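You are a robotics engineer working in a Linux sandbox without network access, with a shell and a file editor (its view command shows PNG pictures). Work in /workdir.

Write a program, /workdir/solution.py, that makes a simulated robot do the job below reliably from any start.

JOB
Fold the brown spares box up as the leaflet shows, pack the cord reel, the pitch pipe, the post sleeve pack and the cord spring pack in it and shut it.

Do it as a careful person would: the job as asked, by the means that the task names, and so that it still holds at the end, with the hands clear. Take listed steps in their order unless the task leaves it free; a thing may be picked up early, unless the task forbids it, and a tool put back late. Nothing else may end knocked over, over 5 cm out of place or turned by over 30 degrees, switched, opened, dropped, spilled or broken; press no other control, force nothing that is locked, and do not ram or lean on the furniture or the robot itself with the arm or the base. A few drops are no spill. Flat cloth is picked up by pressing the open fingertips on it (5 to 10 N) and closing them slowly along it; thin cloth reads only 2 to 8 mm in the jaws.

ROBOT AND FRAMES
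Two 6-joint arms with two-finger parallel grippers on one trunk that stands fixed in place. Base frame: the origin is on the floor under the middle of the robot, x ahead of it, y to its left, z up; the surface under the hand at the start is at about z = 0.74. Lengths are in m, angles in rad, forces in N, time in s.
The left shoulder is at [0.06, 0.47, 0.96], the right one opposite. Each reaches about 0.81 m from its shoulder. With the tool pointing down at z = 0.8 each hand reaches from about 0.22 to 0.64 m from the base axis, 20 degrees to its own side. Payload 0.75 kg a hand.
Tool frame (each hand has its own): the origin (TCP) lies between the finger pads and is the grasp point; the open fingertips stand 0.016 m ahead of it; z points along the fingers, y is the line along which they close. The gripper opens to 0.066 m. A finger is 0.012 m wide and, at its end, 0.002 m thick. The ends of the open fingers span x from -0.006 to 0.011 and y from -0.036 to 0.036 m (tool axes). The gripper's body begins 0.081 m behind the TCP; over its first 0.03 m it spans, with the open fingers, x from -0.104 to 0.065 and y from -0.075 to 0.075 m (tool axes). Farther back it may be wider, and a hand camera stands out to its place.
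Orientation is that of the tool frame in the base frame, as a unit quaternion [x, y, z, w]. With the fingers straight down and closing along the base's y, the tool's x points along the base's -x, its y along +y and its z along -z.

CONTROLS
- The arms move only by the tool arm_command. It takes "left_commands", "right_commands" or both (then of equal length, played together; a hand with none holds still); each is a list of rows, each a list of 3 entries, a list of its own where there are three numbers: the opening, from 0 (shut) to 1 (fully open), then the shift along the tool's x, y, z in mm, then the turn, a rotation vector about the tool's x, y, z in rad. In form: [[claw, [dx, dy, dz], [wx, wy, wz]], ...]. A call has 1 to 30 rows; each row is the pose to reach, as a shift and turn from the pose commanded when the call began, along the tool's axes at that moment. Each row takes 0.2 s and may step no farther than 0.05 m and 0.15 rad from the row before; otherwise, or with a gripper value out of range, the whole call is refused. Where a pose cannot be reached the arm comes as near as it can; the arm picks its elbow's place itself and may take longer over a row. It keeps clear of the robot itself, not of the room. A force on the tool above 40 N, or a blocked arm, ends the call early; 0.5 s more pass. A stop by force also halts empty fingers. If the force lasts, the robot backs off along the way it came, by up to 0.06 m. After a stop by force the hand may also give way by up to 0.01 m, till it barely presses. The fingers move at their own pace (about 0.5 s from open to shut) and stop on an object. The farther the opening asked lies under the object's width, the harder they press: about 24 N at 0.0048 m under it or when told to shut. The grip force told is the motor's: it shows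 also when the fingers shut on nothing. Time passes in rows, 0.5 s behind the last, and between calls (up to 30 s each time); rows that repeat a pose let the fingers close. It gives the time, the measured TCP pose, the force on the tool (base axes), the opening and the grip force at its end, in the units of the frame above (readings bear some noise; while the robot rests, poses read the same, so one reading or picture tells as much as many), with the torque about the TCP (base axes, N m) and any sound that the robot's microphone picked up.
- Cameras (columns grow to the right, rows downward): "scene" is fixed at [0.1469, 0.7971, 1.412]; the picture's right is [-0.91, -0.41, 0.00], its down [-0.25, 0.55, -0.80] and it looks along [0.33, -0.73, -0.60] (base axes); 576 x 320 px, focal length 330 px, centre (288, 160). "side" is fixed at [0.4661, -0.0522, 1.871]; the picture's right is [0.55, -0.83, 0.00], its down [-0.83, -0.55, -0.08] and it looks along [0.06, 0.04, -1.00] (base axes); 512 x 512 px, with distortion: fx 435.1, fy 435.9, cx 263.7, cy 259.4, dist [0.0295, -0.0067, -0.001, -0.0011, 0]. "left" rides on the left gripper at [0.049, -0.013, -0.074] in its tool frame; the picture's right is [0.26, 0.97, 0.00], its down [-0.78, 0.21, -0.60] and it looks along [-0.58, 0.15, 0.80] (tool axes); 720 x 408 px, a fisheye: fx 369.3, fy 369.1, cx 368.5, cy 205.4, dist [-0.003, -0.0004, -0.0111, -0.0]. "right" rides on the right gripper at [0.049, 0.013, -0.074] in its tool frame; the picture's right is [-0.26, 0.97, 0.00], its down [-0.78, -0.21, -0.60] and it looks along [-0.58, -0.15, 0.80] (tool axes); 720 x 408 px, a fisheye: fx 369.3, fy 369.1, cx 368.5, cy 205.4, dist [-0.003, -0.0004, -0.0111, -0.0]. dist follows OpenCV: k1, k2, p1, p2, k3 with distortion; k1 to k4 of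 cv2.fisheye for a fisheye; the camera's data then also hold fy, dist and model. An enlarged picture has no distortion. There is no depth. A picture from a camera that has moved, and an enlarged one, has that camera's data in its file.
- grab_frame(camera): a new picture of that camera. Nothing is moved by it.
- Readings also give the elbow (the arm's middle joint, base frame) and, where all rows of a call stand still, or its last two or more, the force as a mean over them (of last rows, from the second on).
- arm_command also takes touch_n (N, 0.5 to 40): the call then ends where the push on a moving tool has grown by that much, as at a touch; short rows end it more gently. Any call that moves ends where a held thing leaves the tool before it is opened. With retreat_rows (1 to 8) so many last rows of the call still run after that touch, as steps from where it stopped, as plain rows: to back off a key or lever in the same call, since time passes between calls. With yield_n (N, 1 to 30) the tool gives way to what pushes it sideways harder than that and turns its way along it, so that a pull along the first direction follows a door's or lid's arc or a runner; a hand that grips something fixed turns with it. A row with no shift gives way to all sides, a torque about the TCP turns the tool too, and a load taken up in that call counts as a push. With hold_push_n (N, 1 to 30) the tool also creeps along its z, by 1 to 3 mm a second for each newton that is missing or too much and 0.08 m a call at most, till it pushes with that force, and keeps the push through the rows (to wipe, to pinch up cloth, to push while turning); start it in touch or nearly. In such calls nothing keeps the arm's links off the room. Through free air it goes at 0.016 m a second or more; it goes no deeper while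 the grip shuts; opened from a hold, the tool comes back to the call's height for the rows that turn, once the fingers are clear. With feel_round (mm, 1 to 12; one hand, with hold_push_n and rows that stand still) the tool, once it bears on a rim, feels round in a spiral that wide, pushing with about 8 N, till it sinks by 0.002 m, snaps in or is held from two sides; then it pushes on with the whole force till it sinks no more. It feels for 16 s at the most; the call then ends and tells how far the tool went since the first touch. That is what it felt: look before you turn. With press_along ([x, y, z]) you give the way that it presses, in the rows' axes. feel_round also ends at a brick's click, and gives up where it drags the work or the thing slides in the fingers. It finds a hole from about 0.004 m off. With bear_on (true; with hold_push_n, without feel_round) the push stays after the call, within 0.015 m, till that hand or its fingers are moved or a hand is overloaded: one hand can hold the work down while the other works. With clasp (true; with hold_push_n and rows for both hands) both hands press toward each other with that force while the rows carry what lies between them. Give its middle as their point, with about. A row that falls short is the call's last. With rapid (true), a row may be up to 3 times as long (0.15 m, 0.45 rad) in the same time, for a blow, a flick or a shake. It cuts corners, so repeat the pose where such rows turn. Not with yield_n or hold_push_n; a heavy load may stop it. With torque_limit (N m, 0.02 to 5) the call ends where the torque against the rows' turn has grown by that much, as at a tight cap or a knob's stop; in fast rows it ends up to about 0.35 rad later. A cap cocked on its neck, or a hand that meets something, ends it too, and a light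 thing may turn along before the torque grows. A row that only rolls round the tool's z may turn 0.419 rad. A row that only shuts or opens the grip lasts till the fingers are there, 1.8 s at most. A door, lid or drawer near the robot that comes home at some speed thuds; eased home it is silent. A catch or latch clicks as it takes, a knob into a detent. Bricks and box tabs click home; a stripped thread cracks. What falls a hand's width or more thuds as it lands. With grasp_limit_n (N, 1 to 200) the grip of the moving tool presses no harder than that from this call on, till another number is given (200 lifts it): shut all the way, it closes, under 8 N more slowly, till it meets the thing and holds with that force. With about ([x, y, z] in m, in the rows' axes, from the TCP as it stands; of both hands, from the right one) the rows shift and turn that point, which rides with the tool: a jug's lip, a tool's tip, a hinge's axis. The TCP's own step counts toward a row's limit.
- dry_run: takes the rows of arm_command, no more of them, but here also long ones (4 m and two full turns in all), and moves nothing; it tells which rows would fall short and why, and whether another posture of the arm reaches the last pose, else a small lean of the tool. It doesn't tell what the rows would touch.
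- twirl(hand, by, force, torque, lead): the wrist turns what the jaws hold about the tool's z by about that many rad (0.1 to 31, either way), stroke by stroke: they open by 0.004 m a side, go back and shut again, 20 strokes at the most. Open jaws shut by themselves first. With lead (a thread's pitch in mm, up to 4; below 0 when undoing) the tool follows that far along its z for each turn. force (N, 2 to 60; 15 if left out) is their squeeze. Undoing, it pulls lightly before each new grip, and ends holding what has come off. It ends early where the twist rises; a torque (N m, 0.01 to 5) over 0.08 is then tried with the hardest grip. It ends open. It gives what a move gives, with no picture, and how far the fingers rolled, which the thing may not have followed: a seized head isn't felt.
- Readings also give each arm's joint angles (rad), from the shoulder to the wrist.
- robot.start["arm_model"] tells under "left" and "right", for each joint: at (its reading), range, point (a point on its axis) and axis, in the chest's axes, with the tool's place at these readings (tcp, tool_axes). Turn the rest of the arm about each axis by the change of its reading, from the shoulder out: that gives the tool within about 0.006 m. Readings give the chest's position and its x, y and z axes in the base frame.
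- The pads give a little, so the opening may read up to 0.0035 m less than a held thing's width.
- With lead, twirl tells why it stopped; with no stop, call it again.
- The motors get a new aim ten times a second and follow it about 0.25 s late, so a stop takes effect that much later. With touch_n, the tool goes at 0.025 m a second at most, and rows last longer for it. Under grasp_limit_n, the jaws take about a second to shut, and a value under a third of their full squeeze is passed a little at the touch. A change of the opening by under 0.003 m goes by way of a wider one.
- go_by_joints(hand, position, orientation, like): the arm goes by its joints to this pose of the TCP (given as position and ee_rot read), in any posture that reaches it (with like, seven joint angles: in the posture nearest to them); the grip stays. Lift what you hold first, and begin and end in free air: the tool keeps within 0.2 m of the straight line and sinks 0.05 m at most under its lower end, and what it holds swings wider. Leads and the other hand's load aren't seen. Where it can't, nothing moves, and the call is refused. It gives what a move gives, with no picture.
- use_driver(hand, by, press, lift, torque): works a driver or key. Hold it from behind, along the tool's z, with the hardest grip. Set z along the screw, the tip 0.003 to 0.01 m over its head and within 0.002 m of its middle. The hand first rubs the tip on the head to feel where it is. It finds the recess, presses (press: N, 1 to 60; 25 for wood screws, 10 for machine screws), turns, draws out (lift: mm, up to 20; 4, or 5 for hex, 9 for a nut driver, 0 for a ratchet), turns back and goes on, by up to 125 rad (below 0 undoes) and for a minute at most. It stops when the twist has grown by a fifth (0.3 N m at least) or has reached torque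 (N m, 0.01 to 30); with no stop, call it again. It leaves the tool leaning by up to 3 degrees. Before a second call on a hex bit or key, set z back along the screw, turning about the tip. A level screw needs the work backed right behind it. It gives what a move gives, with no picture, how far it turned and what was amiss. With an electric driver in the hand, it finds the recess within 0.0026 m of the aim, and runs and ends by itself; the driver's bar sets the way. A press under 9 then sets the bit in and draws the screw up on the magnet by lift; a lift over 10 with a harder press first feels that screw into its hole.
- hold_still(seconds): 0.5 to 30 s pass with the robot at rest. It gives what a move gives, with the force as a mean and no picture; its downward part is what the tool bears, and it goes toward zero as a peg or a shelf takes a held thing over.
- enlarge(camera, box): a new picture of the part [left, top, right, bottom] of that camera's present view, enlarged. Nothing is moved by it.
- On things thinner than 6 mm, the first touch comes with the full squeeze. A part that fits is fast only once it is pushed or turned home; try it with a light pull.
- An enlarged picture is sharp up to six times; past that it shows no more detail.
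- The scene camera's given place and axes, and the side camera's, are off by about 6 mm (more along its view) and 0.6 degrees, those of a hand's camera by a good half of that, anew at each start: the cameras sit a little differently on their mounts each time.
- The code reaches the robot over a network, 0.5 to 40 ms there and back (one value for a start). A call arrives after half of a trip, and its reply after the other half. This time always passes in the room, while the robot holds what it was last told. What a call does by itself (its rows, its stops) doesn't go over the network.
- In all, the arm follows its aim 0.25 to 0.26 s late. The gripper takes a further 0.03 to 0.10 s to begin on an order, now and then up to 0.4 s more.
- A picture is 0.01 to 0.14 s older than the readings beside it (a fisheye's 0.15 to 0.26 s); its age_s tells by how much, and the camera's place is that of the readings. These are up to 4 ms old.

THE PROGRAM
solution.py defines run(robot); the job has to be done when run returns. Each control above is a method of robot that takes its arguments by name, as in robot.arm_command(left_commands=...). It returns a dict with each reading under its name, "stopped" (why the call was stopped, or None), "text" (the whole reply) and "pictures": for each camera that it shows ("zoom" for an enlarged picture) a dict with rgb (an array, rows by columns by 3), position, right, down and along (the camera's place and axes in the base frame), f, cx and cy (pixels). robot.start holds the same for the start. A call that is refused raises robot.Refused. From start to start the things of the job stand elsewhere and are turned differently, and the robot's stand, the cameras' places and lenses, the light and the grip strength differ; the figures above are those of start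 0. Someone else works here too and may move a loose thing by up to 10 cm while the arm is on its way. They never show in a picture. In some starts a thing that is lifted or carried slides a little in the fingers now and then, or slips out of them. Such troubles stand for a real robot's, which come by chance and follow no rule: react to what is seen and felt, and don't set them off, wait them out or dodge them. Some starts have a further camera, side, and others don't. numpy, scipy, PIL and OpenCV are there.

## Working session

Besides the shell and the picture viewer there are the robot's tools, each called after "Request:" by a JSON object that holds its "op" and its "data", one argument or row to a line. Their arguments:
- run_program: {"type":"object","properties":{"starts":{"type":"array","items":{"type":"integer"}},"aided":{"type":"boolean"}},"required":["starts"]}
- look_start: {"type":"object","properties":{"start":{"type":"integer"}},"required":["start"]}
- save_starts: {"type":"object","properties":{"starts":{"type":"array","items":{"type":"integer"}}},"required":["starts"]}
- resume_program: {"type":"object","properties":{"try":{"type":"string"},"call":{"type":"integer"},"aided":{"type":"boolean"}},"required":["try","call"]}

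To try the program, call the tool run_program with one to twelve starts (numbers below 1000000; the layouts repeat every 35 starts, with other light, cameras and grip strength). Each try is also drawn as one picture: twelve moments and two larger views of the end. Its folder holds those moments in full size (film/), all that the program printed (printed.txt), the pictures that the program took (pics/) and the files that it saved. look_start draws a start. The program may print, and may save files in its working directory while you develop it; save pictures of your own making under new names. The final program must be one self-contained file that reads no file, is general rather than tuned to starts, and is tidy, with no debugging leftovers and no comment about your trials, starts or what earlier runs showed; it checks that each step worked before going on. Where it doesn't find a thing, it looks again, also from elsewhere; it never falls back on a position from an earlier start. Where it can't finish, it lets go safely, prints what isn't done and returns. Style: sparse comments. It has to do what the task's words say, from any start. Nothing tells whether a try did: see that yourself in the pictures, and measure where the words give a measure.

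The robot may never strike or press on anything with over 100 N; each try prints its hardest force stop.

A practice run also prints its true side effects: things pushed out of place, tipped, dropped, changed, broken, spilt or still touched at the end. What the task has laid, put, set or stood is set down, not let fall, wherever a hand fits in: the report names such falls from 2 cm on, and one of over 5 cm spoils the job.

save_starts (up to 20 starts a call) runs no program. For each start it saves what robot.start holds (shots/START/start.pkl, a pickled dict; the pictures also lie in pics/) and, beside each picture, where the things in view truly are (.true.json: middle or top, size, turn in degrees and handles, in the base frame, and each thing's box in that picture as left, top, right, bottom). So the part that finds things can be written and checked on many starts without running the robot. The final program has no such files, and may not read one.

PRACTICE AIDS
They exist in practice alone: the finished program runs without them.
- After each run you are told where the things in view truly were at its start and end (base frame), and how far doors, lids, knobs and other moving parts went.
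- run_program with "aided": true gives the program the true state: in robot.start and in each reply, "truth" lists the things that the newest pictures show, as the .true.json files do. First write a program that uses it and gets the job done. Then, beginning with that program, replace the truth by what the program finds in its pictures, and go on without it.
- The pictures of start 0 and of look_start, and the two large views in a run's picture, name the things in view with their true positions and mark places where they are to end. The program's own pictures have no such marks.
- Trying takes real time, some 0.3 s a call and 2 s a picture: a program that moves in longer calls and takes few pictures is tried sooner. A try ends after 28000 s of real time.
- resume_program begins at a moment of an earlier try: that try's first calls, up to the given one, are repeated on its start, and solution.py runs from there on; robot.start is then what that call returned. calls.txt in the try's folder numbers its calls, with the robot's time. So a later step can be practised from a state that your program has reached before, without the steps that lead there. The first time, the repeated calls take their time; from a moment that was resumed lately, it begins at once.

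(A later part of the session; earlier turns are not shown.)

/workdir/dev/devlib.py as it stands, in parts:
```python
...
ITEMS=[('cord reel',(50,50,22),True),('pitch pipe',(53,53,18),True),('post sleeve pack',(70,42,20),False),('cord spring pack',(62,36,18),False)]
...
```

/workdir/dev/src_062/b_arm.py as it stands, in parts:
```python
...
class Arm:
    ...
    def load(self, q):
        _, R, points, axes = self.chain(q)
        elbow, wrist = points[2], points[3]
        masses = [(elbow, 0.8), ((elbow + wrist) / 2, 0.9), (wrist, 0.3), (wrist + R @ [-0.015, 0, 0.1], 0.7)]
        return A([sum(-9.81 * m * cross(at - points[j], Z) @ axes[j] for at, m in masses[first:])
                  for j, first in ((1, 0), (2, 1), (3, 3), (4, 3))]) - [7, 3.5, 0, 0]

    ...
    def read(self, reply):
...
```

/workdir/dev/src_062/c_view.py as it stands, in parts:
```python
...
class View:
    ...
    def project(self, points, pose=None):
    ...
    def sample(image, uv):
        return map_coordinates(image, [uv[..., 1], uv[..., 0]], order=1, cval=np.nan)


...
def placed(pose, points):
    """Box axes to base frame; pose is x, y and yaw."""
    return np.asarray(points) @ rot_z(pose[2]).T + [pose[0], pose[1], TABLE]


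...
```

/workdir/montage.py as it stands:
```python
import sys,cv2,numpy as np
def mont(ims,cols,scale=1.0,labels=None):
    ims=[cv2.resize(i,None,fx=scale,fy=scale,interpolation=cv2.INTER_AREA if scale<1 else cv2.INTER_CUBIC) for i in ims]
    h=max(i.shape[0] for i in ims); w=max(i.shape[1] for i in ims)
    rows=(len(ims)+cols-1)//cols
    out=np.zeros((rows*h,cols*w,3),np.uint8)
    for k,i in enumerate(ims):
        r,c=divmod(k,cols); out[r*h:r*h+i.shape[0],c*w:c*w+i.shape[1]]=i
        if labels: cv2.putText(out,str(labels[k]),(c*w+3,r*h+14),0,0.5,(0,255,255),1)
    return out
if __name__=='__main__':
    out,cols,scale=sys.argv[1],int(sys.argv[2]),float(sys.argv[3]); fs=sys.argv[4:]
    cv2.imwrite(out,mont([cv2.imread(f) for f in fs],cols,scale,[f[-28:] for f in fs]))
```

Request:
{"op": "resume_program", "data": {
  "try": "058_start5",
  "call": 358,
  "aided": true
}}

```text
start 5: the program ran to its end; ended at 484 s after 12 calls; force stops 0; side effects: spares box left side is still touched; picture: runs/066_start5/film.png
truly, at the start (base frame, m): brown spares box middle [0.419, 0.119, 0.741], turned -172.0 degrees; cord reel middle [0.348, 0.378, 0.751], turned 176.0 degrees; brown spares box inside top [0.419, 0.117, 0.743], turned -172.0 degrees; pitch pipe middle [0.539, 0.362, 0.749], turned -23.0 degrees; post sleeve pack middle [0.317, -0.304, 0.75], turned -81.0 degrees; cord spring pack middle [0.388, -0.306, 0.749], turned -107.0 degrees; brown spares box right lid wing middle [0.34, -0.117, 0.741], turned to 0.0 degrees (shut 90.0, open 0.0); brown spares box right back ear middle [0.314, -0.009, 0.741], turned to 0.0 degrees (shut 90.0, open 0.0); brown spares box lid middle [0.45, -0.098, 0.741], turned to 0.0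 degrees (shut 90.0, open 0.0); brown spares box back wall middle [0.435, 0.008, 0.741], turned to -0.0 degrees (shut 90.0, open 0.0); brown spares box front wall middle [0.403, 0.23, 0.741], turned to -0.0 degrees (shut 90.0, open 0.0); brown spares box wall top middle [0.398, 0.259, 0.741], turned to -0.0 degrees (shut 90.0, open 0.0); brown spares box right front ear middle [0.282, 0.213, 0.741], turned to -0.0 degrees (shut 90.0, open 0.0); brown spares box inner wall middle [0.394, 0.287, 0.741], turned to -0.0 degrees (shut 90.0, open 0.0); brown spares box lid flap middle [0.465, -0.199, 0.741], turned to 0.0 degrees (shut 90.0, open 0.0); brown spares box right side middle [0.298, 0.102, 0.741], turned to 0.0 degrees (shut 90.0, open 0.0)
truly, at the end (base frame, m): brown spares box middle [0.37, -0.013, 0.742], turned 170.0 degrees; cord reel middle [0.348, 0.378, 0.751], turned 176.0 degrees; brown spares box inside top [0.37, -0.015, 0.743], turned 170.0 degrees; pitch pipe middle [0.539, 0.362, 0.749], turned -23.0 degrees; post sleeve pack middle [0.302, -0.305, 0.75], turned -68.0 degrees; cord spring pack middle [0.391, -0.332, 0.749], turned -91.0 degrees; brown spares box left side middle [0.465, -0.029, 0.767], turned to 90.2 degrees (shut 90.0, open 0.0); brown spares box inner wall middle [0.383, 0.066, 0.767], turned to 85.5 degrees (shut 90.0, open 0.0); brown spares box wall top middle [0.384, 0.069, 0.792], turned to 93.7 degrees (shut 90.0, open 0.0); brown spares box front wall middle [0.384, 0.073, 0.767], turned to 89.5 degrees (shut 90.0, open 0.0); brown spares box left back ear middle [0.423, -0.107, 0.767], turned to 88.5 degrees (shut 90.0, open 0.0); brown spares box back wall middle [0.352, -0.119, 0.756], turned to 33.0 degrees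 (shut 90.0, open 0.0); brown spares box lid flap middle [0.337, -0.209, 0.929], turned to 61.3 degrees (shut 90.0, open 0.0); brown spares box left lid wing middle [0.435, -0.18, 0.853], turned to 90.0 degrees (shut 90.0, open 0.0); brown spares box right side middle [0.275, 0.003, 0.767], turned to 90.3 degrees (shut 90.0, open 0.0); brown spares box right back ear middle [0.289, -0.086, 0.767], turned to 85.9 degrees (shut 90.0, open 0.0)
truly, parts that move: brown spares box right lid wing turns from 90 (shut) to 0 (open) degrees: 0 at the start, 0 to 91 on the way, 91 at the end; brown spares box right back ear turns from 90 (shut) to 0 (open) degrees: 0 at the start, 0 to 85.9 on the way, 85.9 at the end; brown spares box lid turns from 90 (shut) to 0 (open) degrees: 0 at the start, 0 to 27.3 on the way, 27.3 at the end; brown spares box back wall turns from 90 (shut) to 0 (open) degrees: -0 at the start, -0 to 33 on the way, 33 at the end; brown spares box front wall turns from 90 (shut) to 0 (open) degrees: -0 at the start, -0 to 89.5 on the way, 89.5 at the end; brown spares box wall top turns from 90 (shut) to 0 (open) degrees: -0 at the start, -0 to 93.7 on the way, 93.7 at the end; brown spares box right front ear turns from 90 (shut) to 0 (open) degrees: -0 at the start, -0 to -0 on the way, -0 at the end; brown spares box inner wall turns from 90 (shut) to 0 (open) degrees: -0 at the start, -0 to 85.5 on the way, 85.5 at the end
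```

```bash
cd /workdir; for r in 063 064 065 066; do cat runs/${r}_start5/log.txt | cut -c1-400; done; python3 montage.py v/m.png 3 0.75 runs/064_start5/pics/*.png
```

```text
[(np.float64(0.0005000000000001253), '/workdir/runs/041_start5/b.pkl'), (np.float64(0.05519999999999996), '/workdir/runs/049_start5/a.pkl')]
{'near_wing': 0.4, 'near_back_ear': -34.8, 'lid': 0.0, 'back_wall': -0.0, 'front_wall': 0.0, 'wall_top': -0.0, 'near_front_ear': -34.8, 'inner_wall': -0.0, 'flap': 0.3, 'near_side': 91.4, 'far_front_ear': -13.8, 'far_wing': 0.4, 'far_back_ear': -13.8} [ 0.416   0.048  -3.1383]
[(np.float64(0.0008999999999999009), '/workdir/runs/043_start5/a.pkl'), (np.float64(0.12159999999999999), '/workdir/runs/042_start5/a.pkl')]
{'near_wing': 0.3, 'near_back_ear': -34.8, 'lid': -0.0, 'back_wall': 0.0, 'front_wall': -0.0, 'wall_top': 0.0, 'near_front_ear': 89.0, 'inner_wall': -0.0, 'flap': 0.3, 'near_side': 88.7, 'far_front_ear': 92.3, 'far_wing': 0.4, 'far_back_ear': -13.8} [ 0.415   0.048  -3.1183]
[(np.float64(0.0004999999999999866), '/workdir/runs/054_start5/c.pkl'), (np.float64(0.01679999999999999), '/workdir/runs/053_start5/c.pkl')]
{'near_wing': 0.3, 'near_back_ear': 85.3, 'back_wall': -0.9, 'front_wall': 89.5, 'wall_top': 93.8, 'near_front_ear': 89.6, 'inner_wall': 85.3, 'near_side': 91.5, 'far_side': 90.3, 'far_back_ear': 88.2, 'lid': -0.2, 'far_wing': 0.3, 'flap': 0.4} [0.408  0.046  3.1283]
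[(np.float64(0.0010999999999999734), '/workdir/runs/058_start5/b.pkl'), (np.float64(0.048699999999999875), '/workdir/runs/054_start5/b.pkl')]
{'near_wing': 91.0, 'lid': 27.3, 'back_wall': 33.0, 'front_wall': 89.5, 'wall_top': 93.7, 'inner_wall': 85.5, 'flap': 61.3, 'near_side': 90.3, 'far_side': 90.2, 'far_back_ear': 88.5, 'far_wing': 90.0, 'near_back_ear': 85.9} [ 0.37   -0.013   2.9758]
```

View /workdir/v/m.png

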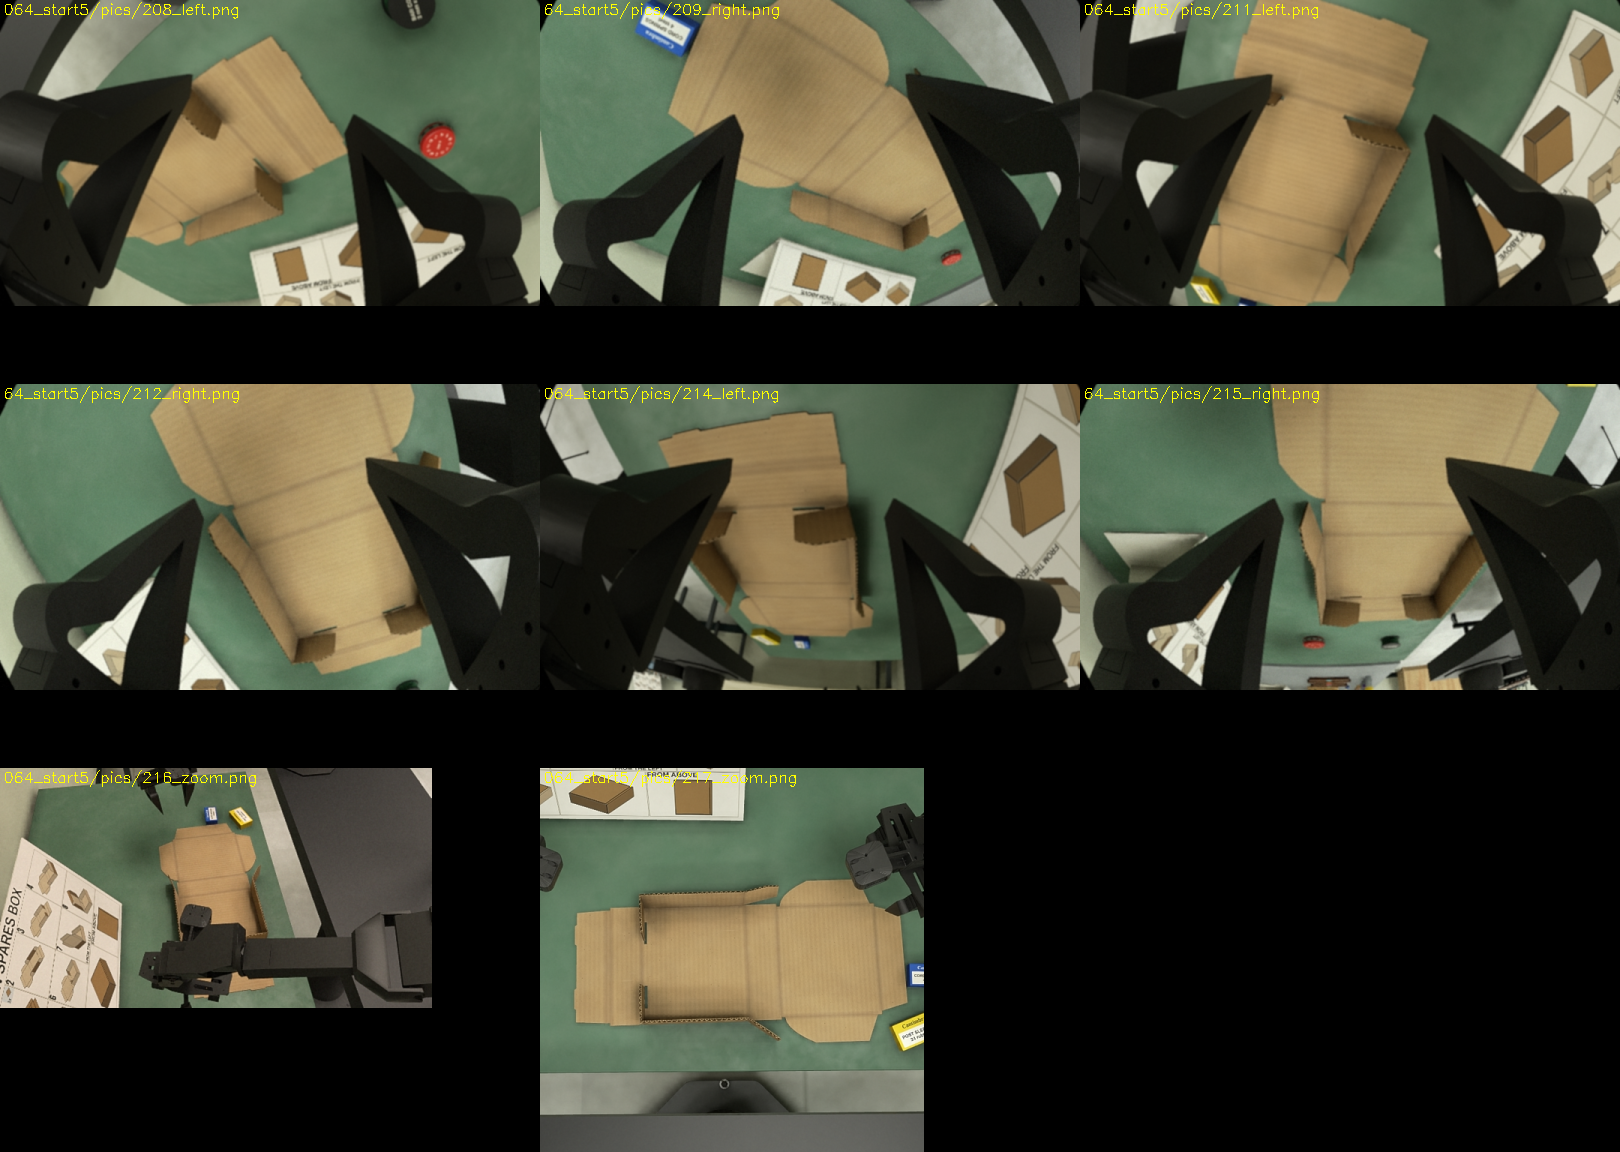

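```bash
cd /workdir; python3 montage.py v/m2.png 3 0.75 runs/066_start5/pics/*.png
```

```text
(no output)
```

View /workdir/v/m2.png

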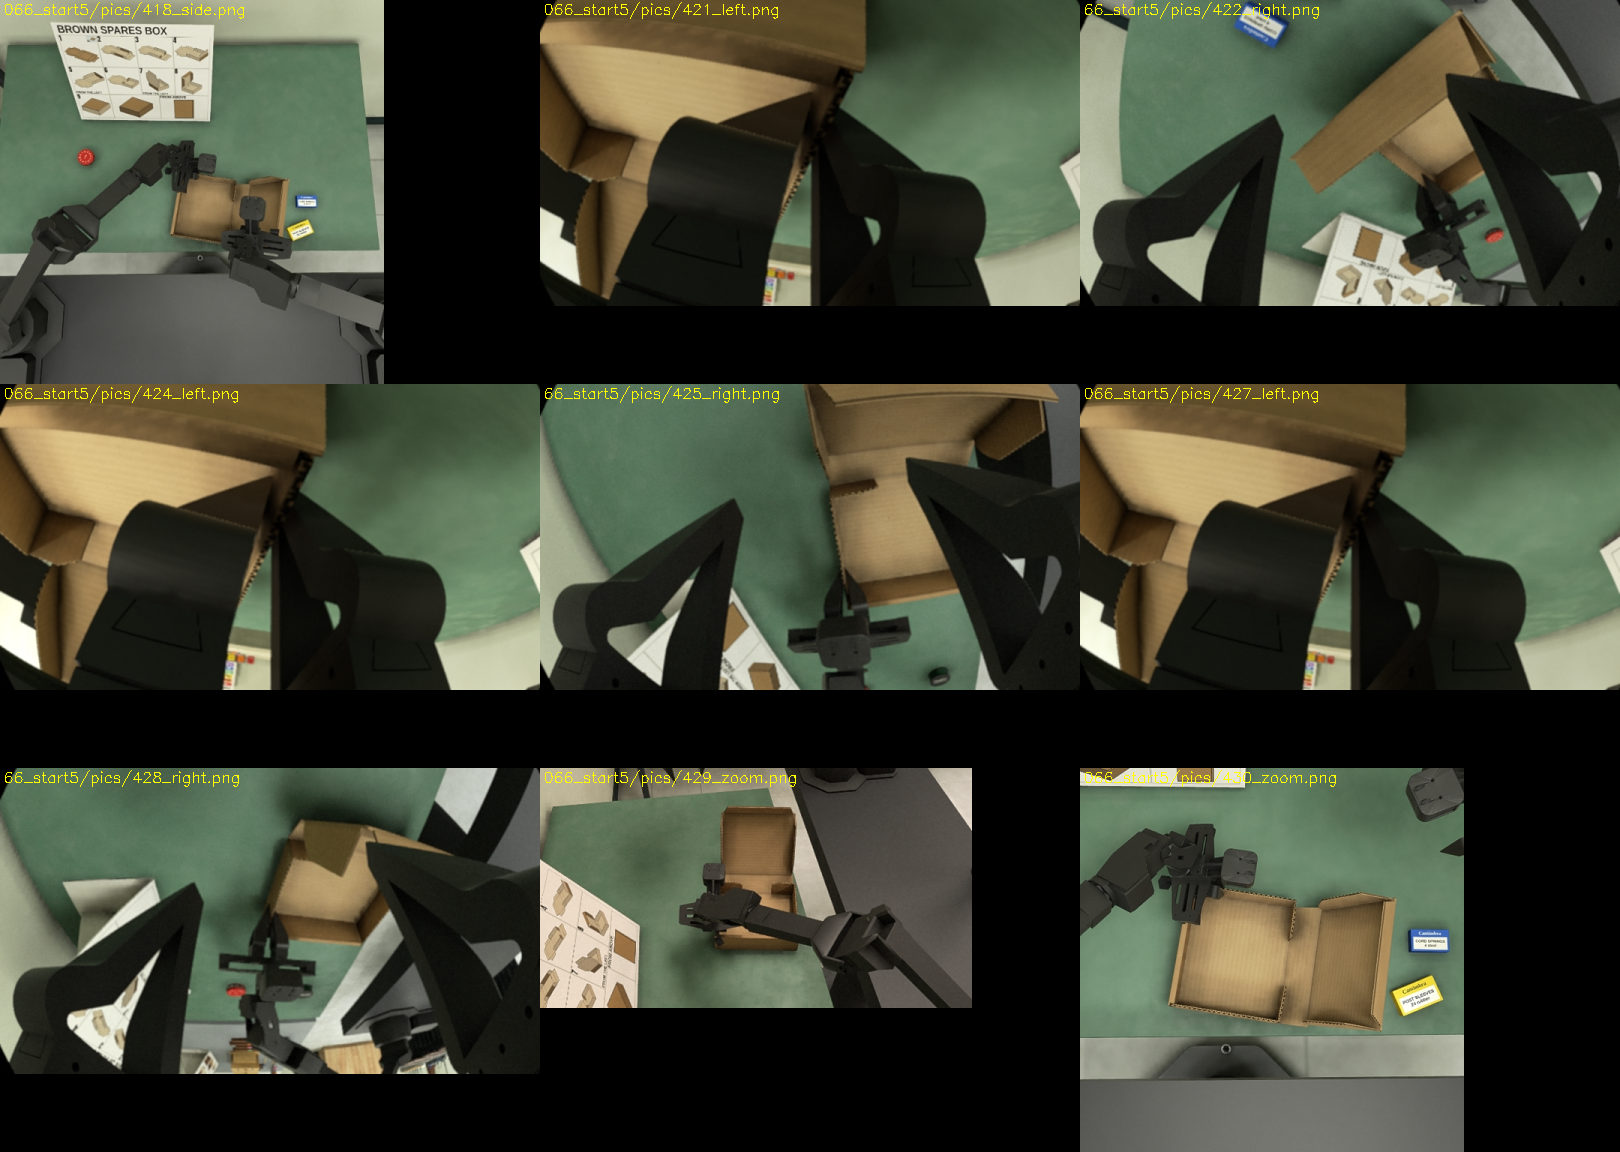

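```bash
cd /workdir; cat > /tmp/col.py <<'E'
import sys; sys.path.insert(0,'/workdir/dev')
from devlib import *
L=pickle.load(open('/workdir/dev/layouts.pkl','rb'))
S={}
for s in range(35):
    d=pickle.load(open(f'/workdir/shots/{s}/start.pkl','rb')); b=L[s]['brown spares box']; pose=A([*b['centre'][:2],rad(b['yaw'])])
    for c,p in d['pictures'].items():
        im=cv2.GaussianBlur(p['rgb'].astype(np.float32),(0,0),0.8)+3
        w=np.log(im[...,0]/im[...,1]); y=np.log(im[...,1]/im[...,2]); br=im.max(2)
        v=View(p,None,c)
        def at(P):
            uv=v.project(P); o=np.stack([View.sample(k,uv) for k in(w,y,br)],-1); return o[~np.isnan(o[:,0])]
        g=np.stack(np.meshgrid(np.linspace(-.08,.08,12),np.linspace(-.17,.3,20),[0]),-1).reshape(-1,3)
        o=at(placed(pose,g)); o=o[(o[:,1]>0.2)&(o[:,2]>70)&(o[:,0]>-0.1)]
        if len(o)>20: S.setdefault(('card',c),[]).append(np.median(o,0))
        g=np.stack(np.meshgrid(np.linspace(.3,.6,12),np.linspace(-.5,.5,30),[0.74]),-1).reshape(-1,3)
        o=at(g); t=o[(o[:,0]<-0.15)&(o[:,2]>45)]
        if len(t)>20: S.setdefault(('table',c),[]).append(np.median(t,0))
        if c in('left','right'):
            S.setdefault(('finger',c),[]).append([np.median(k[300:380,20:80]) for k in(w,y,br)])
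        else:
            g=np.stack(np.meshgrid(np.linspace(-.1,.15,12),np.linspace(-.2,.2,30),[0.833]),-1).reshape(-1,3); o=at(g)
            if len(o)>20: S.setdefault(('plat',c),[]).append(np.median(o,0))
        if c=='side':
            for n,sz,r in ITEMS:
                t=L[s][n]; g=np.stack(np.meshgrid(np.linspace(-.03,.03,25),np.linspace(-.03,.03,25),[0]),-1).reshape(-1,3)+t['centre']; o=at(g)
                m={'cord reel':o[:,2]<55,'pitch pipe':o[:,0]>0.6,'post sleeve pack':o[:,1]>0.7,'cord spring pack':o[:,1]<-0.35}[n]
                if m.sum()>30: S.setdefault((n,c),[]).append(np.median(o[m],0))
for k,v in sorted(S.items()):
    v=A(v); print(k,len(v),'warm',np.percentile(v[:,0],[0,50,100]).round(2),'G/B',np.percentile(v[:,1],[0,50,100]).round(2),'bright',np.percentile(v[:,2],[0,50,100]).round())
E
python3 /tmp/col.py; python3 -c "
import pickle
d=pickle.load(open('/workdir/shots/3/start.pkl','rb'))
print({c:{k:(v if k!='rgb' else v.shape) for k,v in p.items()} for c,p in d['pictures'].items()})
import json;print(open('/workdir/runs/066_start5/pics/429_zoom.json').read()[:600])"
```

```text
('card', 'left') 35 warm [0.09 0.15 0.29] G/B [0.27 0.34 0.47] bright [126. 185. 228.]
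('card', 'right') 35 warm [0.09 0.13 0.25] G/B [0.26 0.34 0.41] bright [153. 201. 247.]
('card', 'scene') 35 warm [0.08 0.16 0.3 ] G/B [0.27 0.35 0.48] bright [136. 170. 245.]
('card', 'side') 35 warm [0.07 0.15 0.23] G/B [0.28 0.34 0.45] bright [145. 185. 225.]
('cord reel', 'side') 29 warm [-0.43 -0.05  0.03] G/B [0.01 0.13 0.34] bright [36. 47. 53.]
('cord spring pack', 'side') 25 warm [-0.63 -0.45 -0.31] G/B [-0.57 -0.42 -0.38] bright [106. 164. 211.]
('finger', 'left') 35 warm [-0.12 -0.03  0.14] G/B [0.1  0.2  0.34] bright [16. 28. 43.]
('finger', 'right') 35 warm [-0.08 -0.02  0.1 ] G/B [0.05 0.16 0.28] bright [21. 42. 68.]
('pitch pipe', 'side') 33 warm [0.75 0.95 1.11] G/B [0.11 0.19 0.33] bright [127. 184. 218.]
('plat', 'scene') 35 warm [-0.1  -0.02  0.12] G/B [-0.05  0.04  0.19] bright [48. 67. 95.]
('plat', 'side') 35 warm [-0.1  -0.01  0.06] G/B [-0.06  0.03  0.13] bright [ 51. 103. 134.]
('post sleeve pack', 'side') 32 warm [0.   0.08 0.15] G/B [0.77 0.97 1.41] bright [124. 197. 239.]
('table', 'left') 33 warm [-0.32 -0.26 -0.2 ] G/B [0.16 0.22 0.35] bright [ 76. 127. 161.]
('table', 'right') 35 warm [-0.31 -0.26 -0.18] G/B [0.15 0.21 0.28] bright [116. 146. 186.]
('table', 'scene') 34 warm [-0.33 -0.24 -0.18] G/B [0.15 0.21 0.3 ] bright [ 95. 119. 159.]
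('table', 'side') 35 warm [-0.34 -0.24 -0.17] G/B [0.13 0.21 0.32] bright [100. 134. 166.]
{'scene': {'position': array([ 0.1811, -0.9832,  1.7351]), 'right': array([ 0.9695, -0.245 ,  0.    ]), 'down': array([-0.1714, -0.6783, -0.7145]), 'along': array([ 0.1751,  0.6927, -0.6997]), 'f': 439.6, 'cx': 288.0, 'cy': 160.0, 'age_s': 0.047, 'rgb': (320, 576, 3)}, 'right': {'position': array([ 0.2872, -0.1033,  1.0647]), 'right': array([ 0.2551,  0.9669, -0.0098]), 'down': array([ 0.7789, -0.1995,  0.5945]), 'along': array([ 0.5729, -0.1592, -0.804 ]), 'f': 369.3, 'cx': 368.5, 'cy': 205.4, 'fy': 369.1, 'dist': array([-0.003 , -0.0004, -0.0111, -0.    ]), 'model': 'fisheye', 'age_s': 0.225, 'rgb': (408, 720, 3)}, 'left': {'position': array([0.3241, 0.1772, 1.0985]), 'right': array([-0.2537,  0.9672,  0.0106]), 'down': array([0.7807, 0.1983, 0.5927]), 'along': array([ 0.5711,  0.1586, -0.8054]), 'f': 369.3, 'cx': 368.5, 'cy': 205.4, 'fy': 369.1, 'dist': array([-0.003 , -0.0004, -0.0111, -0.    ]), 'model': 'fisheye', 'age_s': 0.233, 'rgb': (408, 720, 3)}, 'side': {'position': array([ 0.0979, -0.3904,  2.0973]), 'right': array([ 0.8256, -0.5643,  0.    ]), 'down': array([-0.5388, -0.7882, -0.2973]), 'along': array([ 0.1678,  0.2454, -0.9548]), 'f': 647.6, 'cx': 263.7, 'cy': 259.4, 'fy': 648.8, 'dist': array([ 0.0295, -0.0067, -0.001 , -0.0011,  0.    ]), 'model': 'radial', 'age_s': 0.035, 'rgb': (512, 512, 3)}}
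{"position": [0.4944, 0.5894, 1.5871], "right": [-0.9889, 0.1483, 0.0], "down": [0.1198, 0.799, -0.5893], "along": [-0.0874, -0.5827, -0.8079], "f": 547.1, "cx": 270.6, "cy": 193.8, "age_s": 0.115}
```

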